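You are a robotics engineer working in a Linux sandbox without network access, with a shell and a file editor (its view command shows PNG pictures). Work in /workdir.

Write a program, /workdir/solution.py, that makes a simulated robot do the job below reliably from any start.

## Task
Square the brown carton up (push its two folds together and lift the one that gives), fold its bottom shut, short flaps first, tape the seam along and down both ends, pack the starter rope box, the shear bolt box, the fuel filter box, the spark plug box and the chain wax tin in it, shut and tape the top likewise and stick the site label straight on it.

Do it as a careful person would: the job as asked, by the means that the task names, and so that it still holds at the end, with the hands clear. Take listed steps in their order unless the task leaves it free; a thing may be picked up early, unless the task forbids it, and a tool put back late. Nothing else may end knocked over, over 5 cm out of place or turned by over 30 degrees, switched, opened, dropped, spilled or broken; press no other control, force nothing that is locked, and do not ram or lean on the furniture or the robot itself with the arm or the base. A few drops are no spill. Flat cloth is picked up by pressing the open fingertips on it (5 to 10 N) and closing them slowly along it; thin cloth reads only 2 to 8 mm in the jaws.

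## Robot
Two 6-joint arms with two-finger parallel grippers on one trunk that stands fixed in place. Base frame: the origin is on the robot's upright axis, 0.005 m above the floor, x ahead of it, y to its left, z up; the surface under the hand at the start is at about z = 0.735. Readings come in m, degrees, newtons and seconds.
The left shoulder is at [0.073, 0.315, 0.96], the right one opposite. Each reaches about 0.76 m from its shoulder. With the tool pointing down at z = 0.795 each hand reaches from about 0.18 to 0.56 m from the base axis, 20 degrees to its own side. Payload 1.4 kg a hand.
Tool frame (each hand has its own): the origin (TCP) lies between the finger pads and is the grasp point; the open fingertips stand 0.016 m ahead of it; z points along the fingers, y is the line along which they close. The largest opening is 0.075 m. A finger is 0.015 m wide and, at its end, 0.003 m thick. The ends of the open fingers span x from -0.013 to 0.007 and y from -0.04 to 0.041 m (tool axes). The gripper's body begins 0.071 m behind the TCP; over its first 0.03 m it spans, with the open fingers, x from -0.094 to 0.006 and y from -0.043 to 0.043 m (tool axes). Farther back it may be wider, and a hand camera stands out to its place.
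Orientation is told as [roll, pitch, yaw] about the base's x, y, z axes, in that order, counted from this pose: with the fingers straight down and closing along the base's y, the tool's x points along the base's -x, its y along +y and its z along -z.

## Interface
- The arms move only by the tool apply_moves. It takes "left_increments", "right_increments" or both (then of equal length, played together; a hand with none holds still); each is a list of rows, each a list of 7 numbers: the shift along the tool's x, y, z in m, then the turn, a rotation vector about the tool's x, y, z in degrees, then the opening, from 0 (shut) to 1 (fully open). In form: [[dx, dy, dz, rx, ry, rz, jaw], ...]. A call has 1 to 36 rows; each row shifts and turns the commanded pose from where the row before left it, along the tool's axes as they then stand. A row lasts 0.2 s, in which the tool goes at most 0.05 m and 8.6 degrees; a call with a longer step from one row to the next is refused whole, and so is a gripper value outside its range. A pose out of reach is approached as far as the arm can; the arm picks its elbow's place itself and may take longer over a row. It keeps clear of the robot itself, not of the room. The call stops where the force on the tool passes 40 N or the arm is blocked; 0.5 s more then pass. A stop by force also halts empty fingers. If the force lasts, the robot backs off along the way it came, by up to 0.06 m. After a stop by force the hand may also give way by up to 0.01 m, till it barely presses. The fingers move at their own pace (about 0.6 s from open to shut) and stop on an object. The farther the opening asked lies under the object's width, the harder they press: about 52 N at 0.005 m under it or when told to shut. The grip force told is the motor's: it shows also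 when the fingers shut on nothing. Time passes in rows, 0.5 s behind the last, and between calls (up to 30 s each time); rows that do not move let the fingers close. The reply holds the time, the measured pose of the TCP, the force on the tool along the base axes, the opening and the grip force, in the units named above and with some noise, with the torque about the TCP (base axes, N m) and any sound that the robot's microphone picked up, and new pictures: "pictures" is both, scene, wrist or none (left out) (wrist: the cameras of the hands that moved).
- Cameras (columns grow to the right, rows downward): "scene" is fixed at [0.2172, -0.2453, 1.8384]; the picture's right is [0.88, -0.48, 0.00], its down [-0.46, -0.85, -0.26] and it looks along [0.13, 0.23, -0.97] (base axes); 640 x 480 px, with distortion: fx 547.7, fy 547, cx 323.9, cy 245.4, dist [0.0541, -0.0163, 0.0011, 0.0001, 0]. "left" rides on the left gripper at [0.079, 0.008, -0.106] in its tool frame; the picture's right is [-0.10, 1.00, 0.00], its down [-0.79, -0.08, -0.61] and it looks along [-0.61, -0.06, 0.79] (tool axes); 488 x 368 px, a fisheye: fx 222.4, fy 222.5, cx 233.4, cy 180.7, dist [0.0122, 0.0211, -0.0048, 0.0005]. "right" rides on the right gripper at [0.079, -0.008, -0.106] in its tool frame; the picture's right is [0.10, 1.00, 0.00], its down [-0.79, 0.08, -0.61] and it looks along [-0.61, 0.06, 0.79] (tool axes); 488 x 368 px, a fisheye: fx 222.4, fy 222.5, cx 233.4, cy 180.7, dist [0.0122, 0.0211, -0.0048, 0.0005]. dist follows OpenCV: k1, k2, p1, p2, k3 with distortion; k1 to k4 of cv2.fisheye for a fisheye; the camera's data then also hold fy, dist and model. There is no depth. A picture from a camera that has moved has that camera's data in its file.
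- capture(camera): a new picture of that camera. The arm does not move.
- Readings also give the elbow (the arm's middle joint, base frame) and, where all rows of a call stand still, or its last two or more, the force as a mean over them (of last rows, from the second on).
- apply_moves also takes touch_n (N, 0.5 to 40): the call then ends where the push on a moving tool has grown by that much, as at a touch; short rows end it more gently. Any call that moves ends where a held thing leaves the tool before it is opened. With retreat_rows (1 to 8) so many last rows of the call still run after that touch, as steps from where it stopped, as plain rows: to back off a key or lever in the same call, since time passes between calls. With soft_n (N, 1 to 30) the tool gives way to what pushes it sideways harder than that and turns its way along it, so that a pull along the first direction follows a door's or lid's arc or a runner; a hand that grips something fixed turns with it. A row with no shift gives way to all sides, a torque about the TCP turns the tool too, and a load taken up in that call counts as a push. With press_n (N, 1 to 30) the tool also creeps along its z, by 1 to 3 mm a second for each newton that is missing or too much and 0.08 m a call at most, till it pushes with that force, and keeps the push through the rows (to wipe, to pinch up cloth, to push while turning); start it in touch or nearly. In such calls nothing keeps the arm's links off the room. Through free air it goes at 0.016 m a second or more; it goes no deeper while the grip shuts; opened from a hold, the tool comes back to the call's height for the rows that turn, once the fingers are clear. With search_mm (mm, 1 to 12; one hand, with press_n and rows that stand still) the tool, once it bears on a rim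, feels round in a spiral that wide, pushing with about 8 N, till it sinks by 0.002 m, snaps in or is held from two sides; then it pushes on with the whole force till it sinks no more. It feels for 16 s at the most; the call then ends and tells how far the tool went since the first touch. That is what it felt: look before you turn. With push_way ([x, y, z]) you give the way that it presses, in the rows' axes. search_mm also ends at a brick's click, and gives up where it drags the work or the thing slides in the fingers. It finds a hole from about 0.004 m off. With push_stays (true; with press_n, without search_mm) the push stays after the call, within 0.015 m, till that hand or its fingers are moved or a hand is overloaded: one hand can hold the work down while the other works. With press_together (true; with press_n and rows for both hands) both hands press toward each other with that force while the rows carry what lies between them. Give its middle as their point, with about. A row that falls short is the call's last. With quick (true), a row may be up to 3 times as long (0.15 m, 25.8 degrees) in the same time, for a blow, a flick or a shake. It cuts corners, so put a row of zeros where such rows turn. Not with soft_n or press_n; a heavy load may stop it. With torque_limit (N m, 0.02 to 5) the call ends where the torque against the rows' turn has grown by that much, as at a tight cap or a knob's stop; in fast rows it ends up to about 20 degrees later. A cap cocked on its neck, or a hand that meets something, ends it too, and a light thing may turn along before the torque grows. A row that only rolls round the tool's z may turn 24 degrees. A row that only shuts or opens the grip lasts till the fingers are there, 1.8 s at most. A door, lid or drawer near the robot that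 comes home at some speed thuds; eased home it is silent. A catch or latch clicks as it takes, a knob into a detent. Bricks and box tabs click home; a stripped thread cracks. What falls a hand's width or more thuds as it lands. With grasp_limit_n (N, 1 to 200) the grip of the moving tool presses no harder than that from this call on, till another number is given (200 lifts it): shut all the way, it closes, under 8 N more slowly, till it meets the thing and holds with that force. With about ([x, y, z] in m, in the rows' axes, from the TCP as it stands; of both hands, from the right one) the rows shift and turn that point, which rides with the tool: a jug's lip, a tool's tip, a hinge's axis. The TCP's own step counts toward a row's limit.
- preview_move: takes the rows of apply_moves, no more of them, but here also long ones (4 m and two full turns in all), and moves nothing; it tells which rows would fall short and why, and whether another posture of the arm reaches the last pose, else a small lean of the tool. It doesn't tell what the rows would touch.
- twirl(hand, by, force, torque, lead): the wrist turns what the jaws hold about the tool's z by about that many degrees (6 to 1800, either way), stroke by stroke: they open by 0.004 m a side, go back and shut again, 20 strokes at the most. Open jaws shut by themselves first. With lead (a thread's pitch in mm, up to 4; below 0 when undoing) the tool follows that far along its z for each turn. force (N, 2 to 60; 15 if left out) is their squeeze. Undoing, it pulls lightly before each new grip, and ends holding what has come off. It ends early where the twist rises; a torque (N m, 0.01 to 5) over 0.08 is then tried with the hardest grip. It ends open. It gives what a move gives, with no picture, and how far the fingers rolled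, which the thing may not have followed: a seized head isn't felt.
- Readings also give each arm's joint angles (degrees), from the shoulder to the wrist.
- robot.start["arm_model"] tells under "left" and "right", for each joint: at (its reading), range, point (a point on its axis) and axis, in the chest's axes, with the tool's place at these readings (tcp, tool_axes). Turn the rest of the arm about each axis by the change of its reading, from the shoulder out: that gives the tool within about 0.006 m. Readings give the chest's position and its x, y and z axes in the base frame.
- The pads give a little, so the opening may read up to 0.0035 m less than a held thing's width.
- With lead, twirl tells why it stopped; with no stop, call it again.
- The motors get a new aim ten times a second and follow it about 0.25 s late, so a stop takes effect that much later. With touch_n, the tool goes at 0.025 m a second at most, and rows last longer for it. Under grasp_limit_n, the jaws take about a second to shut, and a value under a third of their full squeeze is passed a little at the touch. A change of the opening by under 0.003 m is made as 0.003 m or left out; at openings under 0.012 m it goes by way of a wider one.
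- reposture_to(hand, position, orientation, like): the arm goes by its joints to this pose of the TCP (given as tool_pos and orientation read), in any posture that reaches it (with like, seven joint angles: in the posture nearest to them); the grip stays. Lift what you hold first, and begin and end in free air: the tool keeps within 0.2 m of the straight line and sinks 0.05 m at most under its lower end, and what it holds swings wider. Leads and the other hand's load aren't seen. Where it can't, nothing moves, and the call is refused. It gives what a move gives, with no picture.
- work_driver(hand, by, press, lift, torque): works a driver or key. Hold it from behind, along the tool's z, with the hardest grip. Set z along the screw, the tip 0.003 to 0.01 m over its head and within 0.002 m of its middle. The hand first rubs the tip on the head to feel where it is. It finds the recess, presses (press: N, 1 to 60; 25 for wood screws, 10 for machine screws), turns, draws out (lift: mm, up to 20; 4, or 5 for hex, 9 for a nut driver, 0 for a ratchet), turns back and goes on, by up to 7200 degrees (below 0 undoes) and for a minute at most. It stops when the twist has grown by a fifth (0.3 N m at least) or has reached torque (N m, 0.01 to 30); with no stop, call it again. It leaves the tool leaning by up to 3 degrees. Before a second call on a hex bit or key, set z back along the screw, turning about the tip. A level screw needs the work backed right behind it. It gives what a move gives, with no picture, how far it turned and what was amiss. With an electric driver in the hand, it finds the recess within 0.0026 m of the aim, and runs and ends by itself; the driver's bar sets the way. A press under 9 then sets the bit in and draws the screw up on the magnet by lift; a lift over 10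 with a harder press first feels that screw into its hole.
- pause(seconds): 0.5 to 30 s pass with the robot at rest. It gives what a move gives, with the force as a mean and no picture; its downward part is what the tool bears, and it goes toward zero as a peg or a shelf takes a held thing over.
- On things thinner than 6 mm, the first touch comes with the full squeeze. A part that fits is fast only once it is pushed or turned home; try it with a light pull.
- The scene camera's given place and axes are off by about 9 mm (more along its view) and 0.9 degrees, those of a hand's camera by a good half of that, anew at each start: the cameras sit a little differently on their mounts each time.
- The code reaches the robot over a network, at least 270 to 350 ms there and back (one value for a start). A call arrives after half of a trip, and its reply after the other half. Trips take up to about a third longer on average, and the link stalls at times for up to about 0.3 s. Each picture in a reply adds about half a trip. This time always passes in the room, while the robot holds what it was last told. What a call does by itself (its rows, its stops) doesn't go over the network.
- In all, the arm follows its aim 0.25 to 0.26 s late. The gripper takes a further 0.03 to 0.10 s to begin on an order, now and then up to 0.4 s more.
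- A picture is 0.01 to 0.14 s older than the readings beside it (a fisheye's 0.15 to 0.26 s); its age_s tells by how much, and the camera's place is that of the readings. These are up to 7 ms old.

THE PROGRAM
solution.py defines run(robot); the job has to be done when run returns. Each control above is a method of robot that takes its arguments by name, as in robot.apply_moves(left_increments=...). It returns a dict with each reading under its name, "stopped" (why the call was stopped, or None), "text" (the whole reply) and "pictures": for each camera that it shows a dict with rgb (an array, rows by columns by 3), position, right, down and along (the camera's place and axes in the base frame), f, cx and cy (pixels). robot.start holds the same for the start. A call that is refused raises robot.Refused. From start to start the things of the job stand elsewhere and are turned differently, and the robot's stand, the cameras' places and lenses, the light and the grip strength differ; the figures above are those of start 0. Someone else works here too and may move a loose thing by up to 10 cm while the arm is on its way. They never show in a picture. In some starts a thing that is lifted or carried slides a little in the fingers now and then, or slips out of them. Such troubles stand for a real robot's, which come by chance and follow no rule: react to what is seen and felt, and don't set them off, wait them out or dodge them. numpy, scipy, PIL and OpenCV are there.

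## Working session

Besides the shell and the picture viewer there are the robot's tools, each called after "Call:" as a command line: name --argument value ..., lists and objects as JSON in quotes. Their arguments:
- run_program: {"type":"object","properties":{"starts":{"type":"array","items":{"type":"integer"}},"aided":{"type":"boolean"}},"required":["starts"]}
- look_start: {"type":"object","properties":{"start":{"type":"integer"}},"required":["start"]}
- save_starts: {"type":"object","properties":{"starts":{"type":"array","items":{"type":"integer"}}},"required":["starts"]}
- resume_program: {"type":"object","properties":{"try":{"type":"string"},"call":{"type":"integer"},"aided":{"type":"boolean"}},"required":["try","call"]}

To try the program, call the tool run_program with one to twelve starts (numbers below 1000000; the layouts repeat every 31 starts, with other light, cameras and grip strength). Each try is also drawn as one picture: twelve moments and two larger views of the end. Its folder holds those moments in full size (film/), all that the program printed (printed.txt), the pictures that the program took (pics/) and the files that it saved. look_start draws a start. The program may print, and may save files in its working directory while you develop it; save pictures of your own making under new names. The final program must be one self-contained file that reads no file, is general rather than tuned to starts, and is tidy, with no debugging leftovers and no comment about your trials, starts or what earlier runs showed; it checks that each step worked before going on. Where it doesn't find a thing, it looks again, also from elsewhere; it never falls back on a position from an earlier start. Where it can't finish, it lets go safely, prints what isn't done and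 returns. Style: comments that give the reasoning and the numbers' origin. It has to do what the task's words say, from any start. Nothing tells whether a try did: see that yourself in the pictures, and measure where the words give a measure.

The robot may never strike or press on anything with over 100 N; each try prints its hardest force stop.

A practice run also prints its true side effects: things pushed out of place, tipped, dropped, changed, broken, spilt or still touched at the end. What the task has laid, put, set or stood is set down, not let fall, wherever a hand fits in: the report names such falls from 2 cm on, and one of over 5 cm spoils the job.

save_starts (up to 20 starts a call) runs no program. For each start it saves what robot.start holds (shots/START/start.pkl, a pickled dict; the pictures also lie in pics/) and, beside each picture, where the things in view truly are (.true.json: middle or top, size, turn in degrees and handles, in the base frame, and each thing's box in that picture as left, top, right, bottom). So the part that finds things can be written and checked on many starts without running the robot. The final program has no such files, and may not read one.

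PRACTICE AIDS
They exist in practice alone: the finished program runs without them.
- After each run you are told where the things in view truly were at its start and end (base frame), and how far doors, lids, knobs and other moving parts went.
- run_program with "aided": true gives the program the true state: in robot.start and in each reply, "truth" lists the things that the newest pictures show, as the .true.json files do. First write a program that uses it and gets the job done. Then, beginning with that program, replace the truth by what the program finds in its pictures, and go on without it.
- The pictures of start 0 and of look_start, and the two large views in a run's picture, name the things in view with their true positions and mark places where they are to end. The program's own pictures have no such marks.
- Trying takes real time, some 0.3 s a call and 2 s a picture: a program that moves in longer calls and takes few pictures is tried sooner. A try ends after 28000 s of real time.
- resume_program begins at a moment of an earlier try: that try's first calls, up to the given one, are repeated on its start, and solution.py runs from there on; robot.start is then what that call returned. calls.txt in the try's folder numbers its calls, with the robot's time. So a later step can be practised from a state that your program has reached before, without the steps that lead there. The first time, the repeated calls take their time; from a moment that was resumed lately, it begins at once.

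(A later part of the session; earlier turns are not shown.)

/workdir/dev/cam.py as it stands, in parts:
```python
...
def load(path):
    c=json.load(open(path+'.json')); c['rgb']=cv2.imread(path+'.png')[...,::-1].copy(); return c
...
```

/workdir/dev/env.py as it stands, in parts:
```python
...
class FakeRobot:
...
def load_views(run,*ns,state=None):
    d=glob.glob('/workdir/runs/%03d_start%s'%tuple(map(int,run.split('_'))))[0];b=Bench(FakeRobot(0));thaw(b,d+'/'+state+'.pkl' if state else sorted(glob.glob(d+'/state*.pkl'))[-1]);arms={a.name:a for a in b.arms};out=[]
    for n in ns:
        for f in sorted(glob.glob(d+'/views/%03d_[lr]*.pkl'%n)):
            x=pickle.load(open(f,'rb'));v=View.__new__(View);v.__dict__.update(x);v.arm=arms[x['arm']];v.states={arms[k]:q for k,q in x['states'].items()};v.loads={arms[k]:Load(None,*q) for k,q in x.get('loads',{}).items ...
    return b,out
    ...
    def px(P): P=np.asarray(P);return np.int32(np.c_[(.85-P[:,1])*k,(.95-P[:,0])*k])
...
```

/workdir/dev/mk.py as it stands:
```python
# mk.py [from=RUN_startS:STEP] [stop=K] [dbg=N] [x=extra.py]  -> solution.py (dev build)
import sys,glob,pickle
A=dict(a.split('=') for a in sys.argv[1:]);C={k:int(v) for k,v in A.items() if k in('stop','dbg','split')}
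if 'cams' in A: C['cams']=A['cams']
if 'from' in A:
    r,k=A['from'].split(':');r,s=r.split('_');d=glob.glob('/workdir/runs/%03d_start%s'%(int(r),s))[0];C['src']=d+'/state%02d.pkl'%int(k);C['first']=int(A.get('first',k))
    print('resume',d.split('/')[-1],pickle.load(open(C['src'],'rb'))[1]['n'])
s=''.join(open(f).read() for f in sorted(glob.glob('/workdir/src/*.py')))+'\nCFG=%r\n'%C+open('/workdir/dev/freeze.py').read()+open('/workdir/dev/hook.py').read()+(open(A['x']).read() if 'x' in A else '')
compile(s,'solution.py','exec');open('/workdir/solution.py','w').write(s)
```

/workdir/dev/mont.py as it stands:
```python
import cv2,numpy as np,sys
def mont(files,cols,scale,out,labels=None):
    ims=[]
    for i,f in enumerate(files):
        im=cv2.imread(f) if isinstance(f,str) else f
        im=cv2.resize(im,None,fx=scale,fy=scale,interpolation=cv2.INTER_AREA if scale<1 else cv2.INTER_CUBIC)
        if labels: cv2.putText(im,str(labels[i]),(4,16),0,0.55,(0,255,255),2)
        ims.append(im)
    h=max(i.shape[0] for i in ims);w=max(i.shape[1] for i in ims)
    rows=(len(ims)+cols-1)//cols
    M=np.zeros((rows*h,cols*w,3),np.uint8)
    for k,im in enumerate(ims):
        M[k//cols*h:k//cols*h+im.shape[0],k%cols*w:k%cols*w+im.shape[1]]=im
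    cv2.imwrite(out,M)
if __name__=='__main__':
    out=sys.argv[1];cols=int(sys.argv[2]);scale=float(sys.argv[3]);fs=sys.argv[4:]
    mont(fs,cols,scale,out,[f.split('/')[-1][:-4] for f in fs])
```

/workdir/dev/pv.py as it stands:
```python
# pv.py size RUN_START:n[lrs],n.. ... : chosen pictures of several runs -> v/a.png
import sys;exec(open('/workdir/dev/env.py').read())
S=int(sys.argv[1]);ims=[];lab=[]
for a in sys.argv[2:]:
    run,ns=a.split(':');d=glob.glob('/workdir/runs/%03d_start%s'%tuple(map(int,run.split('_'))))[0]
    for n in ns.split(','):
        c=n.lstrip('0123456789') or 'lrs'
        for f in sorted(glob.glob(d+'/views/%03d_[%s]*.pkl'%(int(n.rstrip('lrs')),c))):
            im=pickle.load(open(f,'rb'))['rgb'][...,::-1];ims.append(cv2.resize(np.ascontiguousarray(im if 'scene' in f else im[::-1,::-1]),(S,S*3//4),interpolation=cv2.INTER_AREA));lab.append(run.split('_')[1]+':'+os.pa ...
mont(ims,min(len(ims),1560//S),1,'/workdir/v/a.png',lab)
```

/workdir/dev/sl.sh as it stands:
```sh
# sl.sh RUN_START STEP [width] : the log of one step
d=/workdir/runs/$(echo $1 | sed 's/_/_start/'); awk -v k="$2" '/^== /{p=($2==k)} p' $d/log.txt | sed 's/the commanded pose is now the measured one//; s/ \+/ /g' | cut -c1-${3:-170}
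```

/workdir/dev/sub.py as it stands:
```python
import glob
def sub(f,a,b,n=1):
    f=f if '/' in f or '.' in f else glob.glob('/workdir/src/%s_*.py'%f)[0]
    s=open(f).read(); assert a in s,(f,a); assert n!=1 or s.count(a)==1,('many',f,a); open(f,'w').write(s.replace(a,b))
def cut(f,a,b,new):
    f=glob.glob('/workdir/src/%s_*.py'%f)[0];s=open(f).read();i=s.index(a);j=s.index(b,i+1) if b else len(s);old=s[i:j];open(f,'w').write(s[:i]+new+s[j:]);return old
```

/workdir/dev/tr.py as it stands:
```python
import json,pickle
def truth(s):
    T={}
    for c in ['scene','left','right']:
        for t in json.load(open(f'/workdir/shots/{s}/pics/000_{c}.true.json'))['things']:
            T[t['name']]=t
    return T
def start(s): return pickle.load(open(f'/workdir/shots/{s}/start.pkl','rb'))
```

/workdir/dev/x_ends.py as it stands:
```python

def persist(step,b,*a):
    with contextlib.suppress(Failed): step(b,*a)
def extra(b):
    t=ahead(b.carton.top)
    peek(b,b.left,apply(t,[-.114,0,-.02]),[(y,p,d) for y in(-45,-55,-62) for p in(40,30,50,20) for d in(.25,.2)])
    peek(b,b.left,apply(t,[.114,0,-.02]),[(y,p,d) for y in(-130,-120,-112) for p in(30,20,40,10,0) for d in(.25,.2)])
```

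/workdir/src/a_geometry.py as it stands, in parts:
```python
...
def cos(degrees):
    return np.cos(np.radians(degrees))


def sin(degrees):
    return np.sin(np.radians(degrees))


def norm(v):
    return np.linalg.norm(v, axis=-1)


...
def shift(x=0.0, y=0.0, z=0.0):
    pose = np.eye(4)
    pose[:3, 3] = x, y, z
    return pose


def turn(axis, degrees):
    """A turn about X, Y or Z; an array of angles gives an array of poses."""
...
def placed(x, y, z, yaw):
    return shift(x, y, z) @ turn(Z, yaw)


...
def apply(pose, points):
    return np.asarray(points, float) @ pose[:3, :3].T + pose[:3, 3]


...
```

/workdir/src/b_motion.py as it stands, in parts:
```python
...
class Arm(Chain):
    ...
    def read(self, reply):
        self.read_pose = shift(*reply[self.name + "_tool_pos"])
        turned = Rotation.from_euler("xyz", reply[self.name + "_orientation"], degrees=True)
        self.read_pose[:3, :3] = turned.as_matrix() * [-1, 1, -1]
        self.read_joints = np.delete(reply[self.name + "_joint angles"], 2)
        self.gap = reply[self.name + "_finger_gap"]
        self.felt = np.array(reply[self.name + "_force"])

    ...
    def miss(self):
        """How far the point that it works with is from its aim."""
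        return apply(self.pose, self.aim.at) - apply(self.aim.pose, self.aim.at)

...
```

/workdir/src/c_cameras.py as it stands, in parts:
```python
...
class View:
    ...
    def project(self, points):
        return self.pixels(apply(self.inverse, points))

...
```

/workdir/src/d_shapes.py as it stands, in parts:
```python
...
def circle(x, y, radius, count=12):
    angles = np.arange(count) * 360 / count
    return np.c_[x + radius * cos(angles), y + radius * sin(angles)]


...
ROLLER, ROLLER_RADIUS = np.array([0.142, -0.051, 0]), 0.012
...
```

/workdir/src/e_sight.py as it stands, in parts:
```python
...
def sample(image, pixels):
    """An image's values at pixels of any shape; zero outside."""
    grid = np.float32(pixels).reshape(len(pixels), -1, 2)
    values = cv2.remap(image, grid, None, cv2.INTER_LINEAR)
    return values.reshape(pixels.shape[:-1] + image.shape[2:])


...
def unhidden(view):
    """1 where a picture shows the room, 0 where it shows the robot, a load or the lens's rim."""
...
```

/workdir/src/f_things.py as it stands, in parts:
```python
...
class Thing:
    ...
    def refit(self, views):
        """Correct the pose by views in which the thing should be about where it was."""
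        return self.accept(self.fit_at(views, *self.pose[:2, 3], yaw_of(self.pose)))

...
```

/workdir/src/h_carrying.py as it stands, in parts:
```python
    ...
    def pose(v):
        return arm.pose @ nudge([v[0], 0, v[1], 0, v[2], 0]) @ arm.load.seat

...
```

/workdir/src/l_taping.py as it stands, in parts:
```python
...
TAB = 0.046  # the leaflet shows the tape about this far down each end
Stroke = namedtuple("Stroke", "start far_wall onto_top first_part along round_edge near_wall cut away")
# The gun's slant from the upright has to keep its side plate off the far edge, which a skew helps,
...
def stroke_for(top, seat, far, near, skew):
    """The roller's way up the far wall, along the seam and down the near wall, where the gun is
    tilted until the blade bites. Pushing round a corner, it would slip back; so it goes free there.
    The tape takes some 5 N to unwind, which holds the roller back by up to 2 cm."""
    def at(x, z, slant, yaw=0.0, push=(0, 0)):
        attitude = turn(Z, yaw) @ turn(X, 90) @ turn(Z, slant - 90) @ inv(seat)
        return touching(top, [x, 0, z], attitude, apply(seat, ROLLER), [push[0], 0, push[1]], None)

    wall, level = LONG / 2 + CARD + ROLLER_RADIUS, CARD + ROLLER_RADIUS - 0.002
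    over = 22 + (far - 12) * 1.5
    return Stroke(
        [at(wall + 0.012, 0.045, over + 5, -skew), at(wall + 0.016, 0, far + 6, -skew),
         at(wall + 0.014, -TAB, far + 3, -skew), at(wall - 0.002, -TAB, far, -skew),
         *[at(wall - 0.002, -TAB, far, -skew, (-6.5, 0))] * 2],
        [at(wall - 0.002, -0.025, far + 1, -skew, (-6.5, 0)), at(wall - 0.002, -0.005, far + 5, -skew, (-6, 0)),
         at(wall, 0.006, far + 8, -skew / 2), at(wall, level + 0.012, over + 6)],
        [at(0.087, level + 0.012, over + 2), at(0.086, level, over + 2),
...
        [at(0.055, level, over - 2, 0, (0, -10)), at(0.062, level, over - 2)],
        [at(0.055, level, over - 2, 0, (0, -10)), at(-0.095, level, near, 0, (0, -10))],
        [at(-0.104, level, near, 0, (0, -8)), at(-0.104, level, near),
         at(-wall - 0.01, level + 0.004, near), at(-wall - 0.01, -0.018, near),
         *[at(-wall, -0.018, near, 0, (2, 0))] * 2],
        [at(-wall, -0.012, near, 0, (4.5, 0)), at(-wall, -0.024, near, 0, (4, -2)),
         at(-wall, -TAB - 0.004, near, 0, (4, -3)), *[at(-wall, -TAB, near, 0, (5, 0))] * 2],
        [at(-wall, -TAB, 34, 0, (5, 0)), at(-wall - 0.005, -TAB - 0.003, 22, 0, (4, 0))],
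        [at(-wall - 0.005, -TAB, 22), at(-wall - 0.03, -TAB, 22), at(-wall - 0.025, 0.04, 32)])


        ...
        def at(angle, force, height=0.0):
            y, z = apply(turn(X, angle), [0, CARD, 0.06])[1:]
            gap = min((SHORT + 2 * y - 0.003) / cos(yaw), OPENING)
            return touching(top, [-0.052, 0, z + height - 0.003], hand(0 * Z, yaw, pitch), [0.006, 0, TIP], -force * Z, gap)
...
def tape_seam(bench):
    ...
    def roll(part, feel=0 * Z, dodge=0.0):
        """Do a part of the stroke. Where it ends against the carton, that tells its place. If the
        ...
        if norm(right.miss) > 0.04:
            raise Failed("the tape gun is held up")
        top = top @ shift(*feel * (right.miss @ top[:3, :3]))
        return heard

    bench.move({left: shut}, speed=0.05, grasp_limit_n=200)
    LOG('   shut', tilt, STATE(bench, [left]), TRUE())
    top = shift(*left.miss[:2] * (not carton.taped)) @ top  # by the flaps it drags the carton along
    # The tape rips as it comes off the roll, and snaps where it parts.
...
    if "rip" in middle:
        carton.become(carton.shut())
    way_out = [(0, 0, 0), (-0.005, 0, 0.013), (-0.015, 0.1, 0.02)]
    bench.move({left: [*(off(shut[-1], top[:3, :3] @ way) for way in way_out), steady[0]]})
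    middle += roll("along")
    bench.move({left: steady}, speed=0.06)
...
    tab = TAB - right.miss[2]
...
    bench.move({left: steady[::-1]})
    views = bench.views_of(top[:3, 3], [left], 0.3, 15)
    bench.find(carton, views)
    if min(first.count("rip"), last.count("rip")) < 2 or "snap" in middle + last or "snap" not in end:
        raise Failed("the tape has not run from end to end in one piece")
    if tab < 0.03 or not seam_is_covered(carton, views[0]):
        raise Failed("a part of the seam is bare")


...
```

View /workdir/v/a.png

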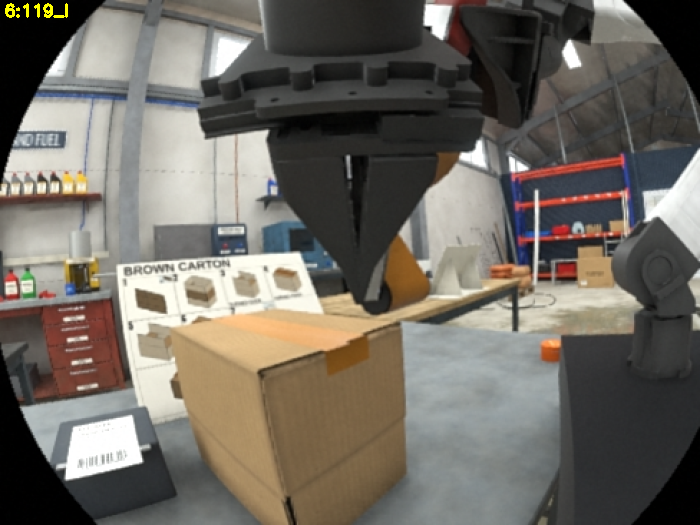

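```bash
cd /workdir && python3 - <<'EOF'
exec(open('/workdir/dev/sub.py').read())
sub('l','first_part along round_edge','first_part along to_edge round_edge')
sub('l','''at(-0.104, level, near),
         at(-wall - 0.01,''','''at(-0.104, level, near)],
        [at(-wall - 0.01,''')
sub('l','''    last = roll("round_edge", X, -0.012) + roll("near_wall", X)
    tab = TAB - right.miss[2]
''','''    middle += roll("to_edge")
    last = roll("round_edge", X, -0.012) + roll("near_wall", X)
    if last.count("rip") < 2:
        top = top @ shift(z=-0.01)
        last += roll("near_wall", X)
''')
sub('l','tab < 0.03 or ','')
sub('l','''last.count("rip")) < 2 or''','''(last + end).count("rip")) < 2 or''')
sub('l','# The tape rips as it comes off the roll, and snaps where it parts.','# A rip is heard for about every 3 cm of tape that stick, and a snap where it parts.')
EOF
python3 dev/mk.py from=117_6:5 stop=6 dbg=0 x=dev/x_ends.py; sh dev/sl.sh 117_5 17 250; sh dev/sl.sh 117_8 11 250; sh dev/sl.sh 117_9 8
```

```text
resume 117_start6 94
== 17 stick the label on #323 t=1113 cpu=113
 spot [0.437 0.022] 21 0.015 here
 fit #325 label [0.529 0.477] [-3] m0.96 158 d[-1 0 1] 
 > peeled #329 t=1134 |l e[3 0 3] 0d F[ 0 -1 -2] g0 |r e[ 1 -2 -4] 0d F[ 0 0 -1] g41 fbf=90 ftf=90 lbf=89 ltf=96 lw=90 brown=[0.47, -0.051] -159
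 fit #331 carton [0.437 0.02 ] [23 89 90 90 90 90] m0.92 676 d[ 0 -2 1] btf=90 fbf=90 ftf=90 ltf=96 rtf=95 brown=[0.47, -0.051] -159
 fit #334 carton [0.436 0.019] [21 89 90 90 90 90] m0.88 1190 d[-1 -1 -1] bbf=90 btf=90 ftf=90 ltf=96 lw=90 rtf=95 brown=[0.47, -0.051] -159
 !! #337 {'right hand out of reach, approached as far as the arm can': 'row 25 (row 25: the arm would meet the other arm; short by 0.016 m and 3.0 degrees)'} |l e[-1 3 -1] 1d F[ 1 -1 -1] g0 |r e[-33 -15 -54] 1d F[0 0 4] g18
 FAILED #338 a move ended early (out of reach)
 !! #339 {'left hand out of reach, approached as far as the arm can': 'row 1 (row 1: the arm would meet the other arm; short by 0.01 m and 0.0 degrees)'} |l e[-2 2 0] 1d F[ 2 -1 -1] g0 |r e[0 0 0] 0d F[-1 -1 0] g18
 FAILED #340 a move ended early (out of reach)
 spot [0.436 0.019] 21 0.015 here
 FAILED #341 the left arm finds no free way
 spot [0.436 0.019] 21 0.015 here
 FAILED #343 the left arm finds no free way
 spot [0.436 0.019] 21 0.015 here
 fit #348 label NO [0.551 0.477] [-3] m0.37 152 d[21 0 0] 
 fit #348 label NO [0.551 0.477] [-3] m0.37 152 d[21 0 0] 
 fit #348 label NO [0.663 0.497] [-14] m0.45 143 d[134 21 -11] 
 fit #352 label NO [0.551 0.475] [-3] m0.35 159 d[21 -2 0] 
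 fit #352 label [0.666 0.325] [-13] m0.60 110 d[ 137 -152 -10] 
 FAILED #352 the label is not where the hands expect it
reach_for:1401 <- stick_label:2452 <- persist:1459 <- run:2637
 > fail #355 t=1235 |l e[-1 0 1] 0d F[2 2 1] g30 |r e[-2 -1 -2] 0d F[0 0 0] g18 btf=90 ftf=90 lw=90 rtf=95 brown=[0.467, -0.051] -159
== 11 pack the spark plug box #189 t=658 cpu=81
 spot [ 0.323 -0.075] -91 0.015 here
 fit #191 spark plug box [0.525 0.354] [41] m0.99 405 d[6 6 1] 
 take spark plug box |l e[ 0 -2 -4] 0d F[-2 1 1] g25
 fit #197 carton [ 0.32 -0.075] [-93 90 1 3 -1 5] m0.85 804 d[-3 0 -1] bbf=90 lw=91 brown=[0.249, -0.068] 88
 gauge #198 spark plug box [-0.02 2.802 -1.236] 1 147.1 [1.844 2.389 4. ]
 down |l e[ 2 -6 5] 1d F[-1 2 1] g25
rope[ 5 44 11] y-2 t0; bolt[ 4 44 38] y-1 t0; filter[ 8 -51 16] y-2 t3; plug[ 8 -4 12] y-1 t0; -0.46113193
 fit #201 spark plug box NO [ 0.316 -0.081] [-93] m0.00 0 d[0 0 0] 
 fit #201 spark plug box NO [ 0.31 -0.07] [60] m0.00 0 d[ -6 11 153] 
 fit #205 spark plug box NO [ 0.316 -0.081] [-93] m0.00 0 d[0 0 0] 
 fit #205 spark plug box NO [0.415 0.085] [60] m0.00 0 d[ 99 166 153] 
 !! #206 {'right hand out of reach, approached as far as the arm can': 'row 21 (row 21: the arm would meet the other arm; short by 0.004 m and 1.0 degrees)'} |l e[ 2 -3 1] 0d F[-2 4 -1] g33 |r e[-89 78 114] 43d F[1 0 1] g39
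 FAILED #207 a move ended early (out of reach)
== 8 pack the starter rope box #143 t=524 cpu=93
 spot [ 0.38 -0.075] -96 0.007908 
 fit #146 carton [ 0.419 -0.149] [174 89 5 2 1 2] m0.88 1132 d[ 1 -2 0] bbf=90 lw=91 brown=[0.432, -0.074] -5
 > astride #147 t=538 |l e[0 0 1] 0d F[ 3 -1 1] g74 |r e[-2 -2 0] 0d F[0 0 2] g40 bbf=90 lw=91 brown=[0.432, -0.074] -5
 > pinched #148 t=541 |l e[0 0 1] 0d F[2 0 1] g74 |r e[-2 -2 -3] 0d F[-1 0 1] g2 bbf=90 lw=91 brown=[0.434, -0.076] -7
 fit #150 carton [ 0.379 -0.074] [-97 89 4 3 0 5] m0.78 1204 d[ 0 4 -1] lw=91 rbf=95 brown=[0.308, -0.066] 83
 spot [ 0.379 -0.074] -97 0.008 here
 regrasp starter rope box
 fit #152 starter rope box [0.672 0.343] [95] m0.92 334 d[12 10 1] 
 FAILED #152 there is no room to take the starter rope box
 spot [ 0.379 -0.074] -97 0.008 here
 fit #156 starter rope box [0.657 0.334] [95] m0.95 242 d[-15 -9 0] 
 fit #158 starter rope box [0.659 0.332] [96] m0.94 301 d[ 2 -2 1] 
 draw starter rope box
 fit #160 starter rope box [0.611 0.328] [96] m1.00 266 d[2 1 1] 
 regrasp starter rope box
 fit #162 starter rope box [0.613 0.329] [95] m1.00 389 d[ 2 0 -1] 
 take starter rope box |l e[3 1 5] 1d F[-1 0 2] g0
 FAILED #165 the grasp missed the starter rope box
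 spot [ 0.379 -0.074] -97 0.008 here
 regrasp starter rope box
 fit #169 starter rope box [0.644 0.334] [96] m1.00 373 d[30 6 0] 
 FAILED #169 the starter rope box is not where the hands expect it
 spot [ 0.379 -0.074] -97 0.008 here
 regrasp starter rope box
 fit #174 starter rope box [0.645 0.334] [96] m1.00 396 d[1 0 0] 
 take starter rope box |l e[ 3 -3 5] 2d F[-4 -1 2] g0
 FAILED #177 the grasp missed the starter rope box
take:1521 <- put:1591 <- take_for:1634 <- pack:2377 <- <lambda>:2531 <- persist:1459 <- run:2637
 > fail #180 t=632 |l e[-2 -1 -2] 0d F[6 0 0] g75 |r e[-2 -1 -1] 1d F[3 1 1] g39 bbf=90 lw=91 brown=[0.308, -0.066] 83
```

Call:
resume_program --try "117_start6" --call 94

```text
start 6: the program ran to its end; ended at 467 s after 27 calls; force stops 0; side effects: sp gun is still touched; picture: runs/122_start6/film.png
truly, at the start (base frame, m): brown carton middle [0.339, -0.128, 0.748], turned -89.0 degrees; starter rope box middle [0.447, 0.28, 0.758], turned 78.0 degrees; brown carton inside top [0.294, -0.128, 0.825], turned -89.0 degrees; shear bolt box middle [0.419, 0.166, 0.761], turned -9.0 degrees; fuel filter box middle [0.389, 0.079, 0.765], turned -55.0 degrees; spark plug box middle [0.301, 0.1, 0.759], turned -90.0 degrees; chain wax tin middle [0.166, -0.647, 0.764], turned -74.0 degrees; site label middle [0.542, -0.002, 0.821], turned -105.0 degrees; brown carton back wall middle [0.341, -0.277, 0.757], turned to 178.0 degrees (shut 90.0, open 0.0); brown carton back top flap middle [0.429, -0.276, 0.757], turned to 0.0 degrees (shut 90.0, open 0.0); brown carton back bottom flap middle [0.252, -0.278, 0.757], turned to 0.0 degrees (shut 90.0, open 0.0); brown carton front top flap middle [0.428, -0.127, 0.748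], turned to 0.0 degrees (shut 90.0, open 0.0); brown carton left wall middle [0.339, -0.092, 0.754], turned to 2.0 degrees (shut 90.0, open 0.0); brown carton front bottom flap middle [0.25, -0.129, 0.748], turned to 0.0 degrees (shut 90.0, open 0.0); brown carton left top flap middle [0.423, -0.092, 0.754], turned to 0.0 degrees (shut 90.0, open 0.0); brown carton left bottom flap middle [0.254, -0.093, 0.754], turned to 0.0 degrees (shut 90.0, open 0.0)
truly, at the end (base frame, m): brown carton middle [0.45, -0.099, 0.873], turned 169.0 degrees; starter rope box middle [0.447, 0.28, 0.758], turned 78.0 degrees; brown carton inside top [0.435, -0.174, 0.917], turned 169.0 degrees; shear bolt box middle [0.419, 0.166, 0.761], turned -9.0 degrees; fuel filter box middle [0.387, 0.367, 0.765], turned 47.0 degrees; spark plug box middle [0.301, 0.1, 0.759], turned -90.0 degrees; chain wax tin middle [0.166, -0.647, 0.764], turned -74.0 degrees; site label middle [0.542, -0.002, 0.821], turned -105.0 degrees; red tape gun middle [0.253, -0.152, 1.103], turned -11.0 degrees; brown carton right bottom flap middle [0.366, -0.159, 0.915], turned to 96.3 degrees (shut 90.0, open 0.0); brown carton right wall middle [0.328, -0.154, 0.873], turned to 92.4 degrees (shut 90.0, open 0.0); brown carton front bottom flap middle [0.442, -0.136, 0.923], turned to 90.5 degrees (shut 90.0, open 0.0); brown carton right top flap middle [0.328, -0.154, 0.788], turned to -0.0 degrees (shut 90.0, open 0.0); brown carton back bottom flap middle [0.434, -0.213, 0.923], turned to 90.4 degrees (shut 90.0, open 0.0); brown carton front top flap middle [0.449, -0.1, 0.784], turned to 2.0 degrees (shut 90.0, open 0.0); brown carton left bottom flap middle [0.51, -0.191, 0.915], turned to 96.8 degrees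 (shut 90.0, open 0.0)
truly, parts that move: brown carton back wall turns from 90 (shut) to 0 (open) degrees: 178 at the start, 87.6 to 178 on the way, 87.6 at the end; brown carton back top flap turns from 90 (shut) to 0 (open) degrees: 0 at the start, 0 to 0.7 on the way, 0.7 at the end; brown carton back bottom flap turns from 90 (shut) to 0 (open) degrees: 0 at the start, 0 to 90.5 on the way, 90.4 at the end; brown carton front top flap turns from 90 (shut) to 0 (open) degrees: 0 at the start, 0 to 4.1 on the way, 2 at the end; brown carton left wall turns from 90 (shut) to 0 (open) degrees: 2 at the start, 2 to 2 on the way, 2 at the end; brown carton front bottom flap turns from 90 (shut) to 0 (open) degrees: 0 at the start, 0 to 90.5 on the way, 90.5 at the end; brown carton left top flap turns from 90 (shut) to 0 (open) degrees: 0 at the start, 0 to 0 on the way, 0 at the end; brown carton left bottom flap turns from 90 (shut) to 0 (open) degrees: 0 at the start, 0 to 96.8 on the way, 96.8 at the end
```

```bash
cd /workdir && sh dev/sl.sh 122_6 5 | sed 's/[a-z]bf=[0-9]* //g' | tail -n +11; python3 dev/pv.py 500 122_6:$(grep peek runs/122_start6/log.txt | awk '$1=="peek"{printf "%sl,",$2}' | sed 's/,$//')
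```

```text
 along 5 False |r e[ 3 -2 1] 1d F[ 2 -1 6] g21 
 to_edge 0 False |r e[2 0 4] 1d F[ 0 0 -7] g21 
 round_edge 0 False |r e[-6 2 -2] 2d F[-4 2 -4] g21 
 near_wall 0 False |r e[-2 -8 -8] 2d F[-4 1 -7] g21 
 near_wall 0 False |r e[-1 -8 -8] 2d F[-5 1 -7] g21 
 cut 0 True |r e[ 1 13 14] 3d F[-7 2 -3] g21 
 away 0 False |r e[0 2 5] 0d F[ 0 -1 -8] g21 
 fit #119 carton [ 0.431 -0.18 ] [170 90 90 90 90 90] m0.76 470 d[-7 -9 -3] 
 FAILED #119 the tape has not run from end to end in one piece
peek 121 -62 50 0.25
no peek
```

View /workdir/v/a.png

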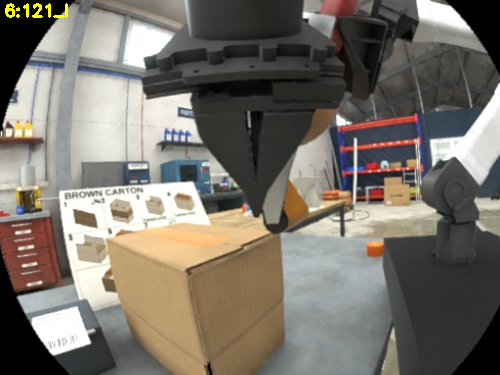

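```bash
cd /workdir && cat > /tmp/t.py <<'EOF'
exec(open('/workdir/dev/env.py').read())
ims=[]
def rect(v,F):
    g=np.dstack(np.meshgrid(np.arange(-.04,.18,.0004),np.arange(.08,-.09,-.0004)));P=apply(F,np.dstack([g,0*g[...,:1]]))
    im=np.ascontiguousarray(sample(v.rgb,v.project(P))[...,::-1]);px=lambda x,y:(int((x+.04)/.0004),int((.08-y)/.0004))
    cv2.circle(im,px(*ROLLER[:2]),30,(0,255,0));cv2.circle(im,px(.039,.0075),137,(0,255,0))
    for s in(22,43,55):
        n=np.array([sin(s),cos(s)]);u=np.array([-cos(s),sin(s)]);p=ROLLER[:2]+.012*n;cv2.line(im,px(*p),px(*p+.06*u),(255,255,0))
    return im
b,vs=load_views('117_6',96,state='state05');g=b.gun;g.refit(vs)
ims+=[rect(vs[0],g.pose@shift(z=z)) for z in(.024,-.027)]
b,vs=load_views('111_4',*range(128,154),state='fail')
import json
t=pickle.load(open('runs/111_start4/fail.pkl','rb'))[1]['truth']['red tape gun'];print(t)
c=np.array([*t['centre'][:2],.058]);vs=[v for v in vs if sample(unhidden(v),v.project(c[None]))[0]];vs.sort(key=lambda v:norm(v.pose[:3,3]-c))
F=placed(*c,t['yaw'])@turn(X,180);ims+=[rect(vs[0],F)]
cv2.imwrite('v/a.png',np.hstack(ims))
EOF
python3 /tmp/t.py
```

```text
{'name': 'red tape gun', 'centre': [0.441, -0.499, 0.769], 'size': [0.307, 0.125, 0.058], 'yaw': -26.0, 'tilt': 176, 'foot_top_z': [0.729, 0.81], 'handles': [[0.365, -0.442, 0.763]]}
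```

View /workdir/v/a.png

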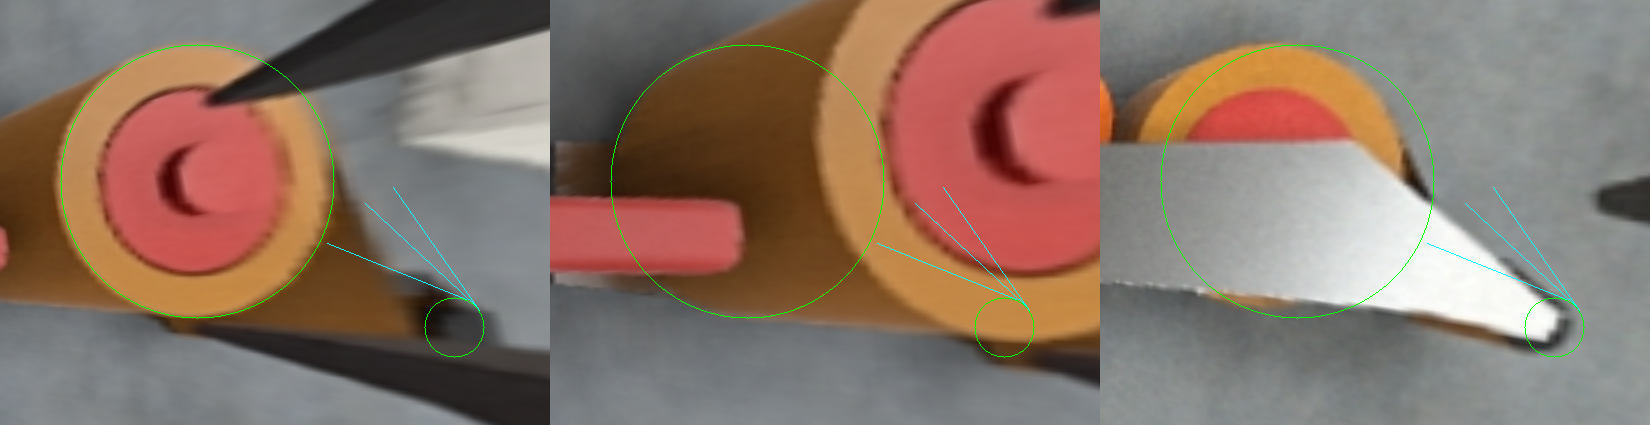

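```bash
cd /workdir && wc -l src/* && cat src/l_taping.py
```

```text
   170 src/a_geometry.py
   197 src/b_motion.py
   173 src/c_cameras.py
   177 src/d_shapes.py
   201 src/e_sight.py
   218 src/f_things.py
   314 src/g_bench.py
   185 src/h_carrying.py
   172 src/i_squaring.py
   272 src/j_spots.py
    99 src/k_flaps.py
   156 src/l_taping.py
    60 src/m_packing.py
    94 src/n_label.py
    67 src/z_run.py
  2555 total


# ---------------------------------------------------------------- taping

TAB = 0.046  # the leaflet shows the tape about this far down each end
Stroke = namedtuple("Stroke", "start far_wall onto_top first_part along to_edge round_edge near_wall cut away")
# The gun's slant from the upright has to keep its side plate off the far edge, which a skew helps,
# and its blade and roll off the near one. With cost: the slants at both walls, and the skew.
GUN_TILTS = [((far - 12) / 1500 + (48 - near) / 2000, (far, near, skew))
             for far, skew in ((12, 8), (15, 11), (18, 14)) for near in (48, 43)]


def stroke_for(top, seat, far, near, skew):
    """The roller's way up the far wall, along the seam and down the near wall, where the gun is
    tilted until the blade bites. Pushing round a corner, it would slip back; so it goes free there.
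    The tape takes some 5 N to unwind, which holds the roller back by up to 2 cm."""
    def at(x, z, slant, yaw=0.0, push=(0, 0)):
        attitude = turn(Z, yaw) @ turn(X, 90) @ turn(Z, slant - 90) @ inv(seat)
        return touching(top, [x, 0, z], attitude, apply(seat, ROLLER), [push[0], 0, push[1]], None)

    wall, level = LONG / 2 + CARD + ROLLER_RADIUS, CARD + ROLLER_RADIUS - 0.002
    over = 22 + (far - 12) * 1.5
    return Stroke(
        [at(wall + 0.012, 0.045, over + 5, -skew), at(wall + 0.016, 0, far + 6, -skew),
         at(wall + 0.014, -TAB, far + 3, -skew), at(wall - 0.002, -TAB, far, -skew),
         *[at(wall - 0.002, -TAB, far, -skew, (-6.5, 0))] * 2],
        [at(wall - 0.002, -0.025, far + 1, -skew, (-6.5, 0)), at(wall - 0.002, -0.005, far + 5, -skew, (-6, 0)),
         at(wall, 0.006, far + 8, -skew / 2), at(wall, level + 0.012, over + 6)],
        [at(0.087, level + 0.012, over + 2), at(0.086, level, over + 2),
         *[at(0.086, level, over + 2, 0, (0, -5))] * 2],
        [at(0.055, level, over - 2, 0, (0, -10)), at(0.062, level, over - 2)],
        [at(0.055, level, over - 2, 0, (0, -10)), at(-0.095, level, near, 0, (0, -10))],
        [at(-0.104, level, near, 0, (0, -8)), at(-0.104, level, near)],
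        [at(-wall - 0.01, level + 0.004, near), at(-wall - 0.01, -0.018, near),
         *[at(-wall, -0.018, near, 0, (2, 0))] * 2],
        [at(-wall, -0.012, near, 0, (4.5, 0)), at(-wall, -0.024, near, 0, (4, -2)),
         at(-wall, -TAB - 0.004, near, 0, (4, -3)), *[at(-wall, -TAB, near, 0, (5, 0))] * 2],
        [at(-wall, -TAB, 34, 0, (5, 0)), at(-wall - 0.005, -TAB - 0.003, 22, 0, (4, 0))],
        [at(-wall - 0.005, -TAB, 22), at(-wall - 0.03, -TAB, 22), at(-wall - 0.025, 0.04, 32)])


def shutting_paths(top):
    """The open fingers land on both long flaps and close as they press them down."""
    for yaw, pitch in itertools.product((-40, -30, -50), (40, 32, 48)):
        def at(angle, force, height=0.0):
            y, z = apply(turn(X, angle), [0, CARD, 0.06])[1:]
            gap = min((SHORT + 2 * y - 0.003) / cos(yaw), OPENING)
            return touching(top, [-0.052, 0, z + height - 0.003], hand(0 * Z, yaw, pitch), [0.006, 0, TIP], -force * Z, gap)
        yield (abs(yaw + 40) + abs(pitch - 40)) / 5000, [
            at(48, 0, 0.05), at(48, 0), *(at(angle, (angle - 48) / 4) for angle in range(55, 91, 7)), at(90, 20)]


def steadying_paths(top):
    """A fingertip bears on the taped part of the left flap."""
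    for yaw, pitch in itertools.product((-75, -60, -90, -45), (38, 48, 28)):
        def at(height, force=0):
            return touching(top, [0.025, 0.045, CARD + height - 0.003], hand(0 * Z, yaw, pitch), [0.006, 0, TIP], -force * Z)
        yield (abs(yaw + 75) + abs(pitch - 38)) / 5000, [off(at(0.05), 0.05 * top[:3, 1]), at(0.02), at(0), at(0, 20)]


def stroke_paths(top, seat):
    return [(cost, sum(stroke_for(top, seat, *tilt), [])) for cost, tilt in GUN_TILTS]


def taping_needs(bench, height):
    top, load = shift(z=height), bench.gun.as_load(Gun.grasp(), np.eye(4))
    return [Need(bench.right, stroke_paths(top, load.seat), load),
            Need(bench.left, list(shutting_paths(top))), Need(bench.left, list(steadying_paths(top)))]


def seam_is_covered(carton, view):
    """The tape is a much deeper brown than the card beside it. Where it shines that fades little by
    little; at a gap it ends at once."""
    points = [[(x, y, CARD) for x in np.linspace(-0.1, 0.1, 11)] for y in (-0.048, -0.012, 0.012, 0.048)]
    pixels = view.project(apply(carton.top, points))
    blue = np.log(sample(cv2.blur(view.rgb[..., 2], (3, 3)), pixels) + 1.0)
    deeper = (blue[[0, 3]].mean(0) - blue[1:3].min(0))[sample(unhidden(view), pixels).all(0)]
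    LOG('  seam', (100 * deeper).astype(int))
    return (np.abs(deeper) > 0.3).any() and (np.abs(np.diff(deeper)) < 0.45).all()


def tape_seam(bench):
    """The left hand holds the flaps shut and the carton still while the right one runs the gun."""
    left, right = bench.arms
    carton = bench.carton
    needs = taping_needs(bench, carton.top[2, 3])
    if room_at(ahead(carton.pose), needs, bench.fixtures()) <= 0:
        bring(bench, LENGTHWISE, needs)
    make_way(bench, [], ahead(carton.pose), needs, bench.goods)
    blocks = bench.obstacles(carton, bench.gun)
    take_for(bench, bench.gun, lambda load: best_room(right, stroke_paths(ahead(carton.top), load.seat), blocks, load))

    def gun_tilt():
        return choose(GUN_TILTS, lambda tilt: room(right, sum(stroke_for(ahead(carton.top), right.load.seat, *tilt), []), blocks),
                      "run the tape gun")

    shut = bench.reach_for(carton, lambda: {
        left: choose_path(left, shutting_paths(ahead(carton.top)), blocks, "hold the flaps shut"),
        right: stroke_for(ahead(carton.top), right.load.seat, *gun_tilt()).start})[left]
    gauge(bench, right)
    top, tilt = ahead(carton.top), gun_tilt()
    steady = choose_path(left, steadying_paths(top), blocks, "hold the carton")

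    def roll(part, feel=0 * Z, dodge=0.0):
        """Do a part of the stroke. Where it ends against the carton, that tells its place. If the
        roller has met an edge, the part is done again a little aside."""
        nonlocal top
        heard = bench.move({right: getattr(stroke_for(top, right.load.seat, *tilt), part)}, speed=0.045)["heard"]
        LOG('  ', part, heard.count("rip"), "snap" in heard, STATE(bench, [right]), TRUE()[-28:])
        if dodge and abs(right.miss[2]) > 0.015:
            top = top @ shift(dodge)
            return heard + roll(part, feel)
        if norm(right.miss) > 0.04:
            raise Failed("the tape gun is held up")
        top = top @ shift(*feel * (right.miss @ top[:3, :3]))
        return heard

    bench.move({left: shut}, speed=0.05, grasp_limit_n=200)
    LOG('   shut', tilt, STATE(bench, [left]), TRUE())
    top = shift(*left.miss[:2] * (not carton.taped)) @ top  # by the flaps it drags the carton along
    # A rip is heard for about every 3 cm of tape that stick, and a snap where it parts.
    first = roll("start", X, 0.012) + roll("far_wall")
    middle = roll("onto_top", Z, -0.012) + roll("first_part")
    if "rip" in middle:
        carton.become(carton.shut())
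    way_out = [(0, 0, 0), (-0.005, 0, 0.013), (-0.015, 0.1, 0.02)]
    bench.move({left: [*(off(shut[-1], top[:3, :3] @ way) for way in way_out), steady[0]]})
    middle += roll("along")
    bench.move({left: steady}, speed=0.06)
    middle += roll("to_edge")
    last = roll("round_edge", X, -0.012) + roll("near_wall", X)
    if last.count("rip") < 2:
        top = top @ shift(z=-0.01)
        last += roll("near_wall", X)
    end = roll("cut") + roll("away")
    bench.move({left: steady[::-1]})
    views = bench.views_of(top[:3, 3], [left], 0.3, 15)
    bench.find(carton, views)
    if min(first.count("rip"), (last + end).count("rip")) < 2 or "snap" in middle + last or "snap" not in end:
        raise Failed("the tape has not run from end to end in one piece")
    if not seam_is_covered(carton, views[0]):
        raise Failed("a part of the seam is bare")


def lay_gun_down(bench, anywhere):
    """Back to where it lay, give or take a little; for the time being, another place will do."""
    gun = bench.gun
    places = [(np.hypot(x, y) / 5, gun.home @ shift(x, y)) for x, y in itertools.product((0, -0.015, 0.015), repeat=2)]
    if not anywhere and standing_room(bench, bench.carton, [bench.carton.pose], gun.blocks_at_home())[0] < -0.015:
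        bring(bench, LENGTHWISE, [], label_needs(bench, bench.carton.top[2, 3]), gun.blocks_at_home())
    if anywhere:
        places += [(cost + AMPLE, pose) for cost, pose in parking_places(bench, gun)]
    put(bench, gun, places)
    astray = change_of(gun.home, gun.pose)
    if not anywhere and (norm(astray[:3]) > 0.033 or norm(astray[3:]) > 18):
        raise Failed("the tape gun is not back in its place")
```

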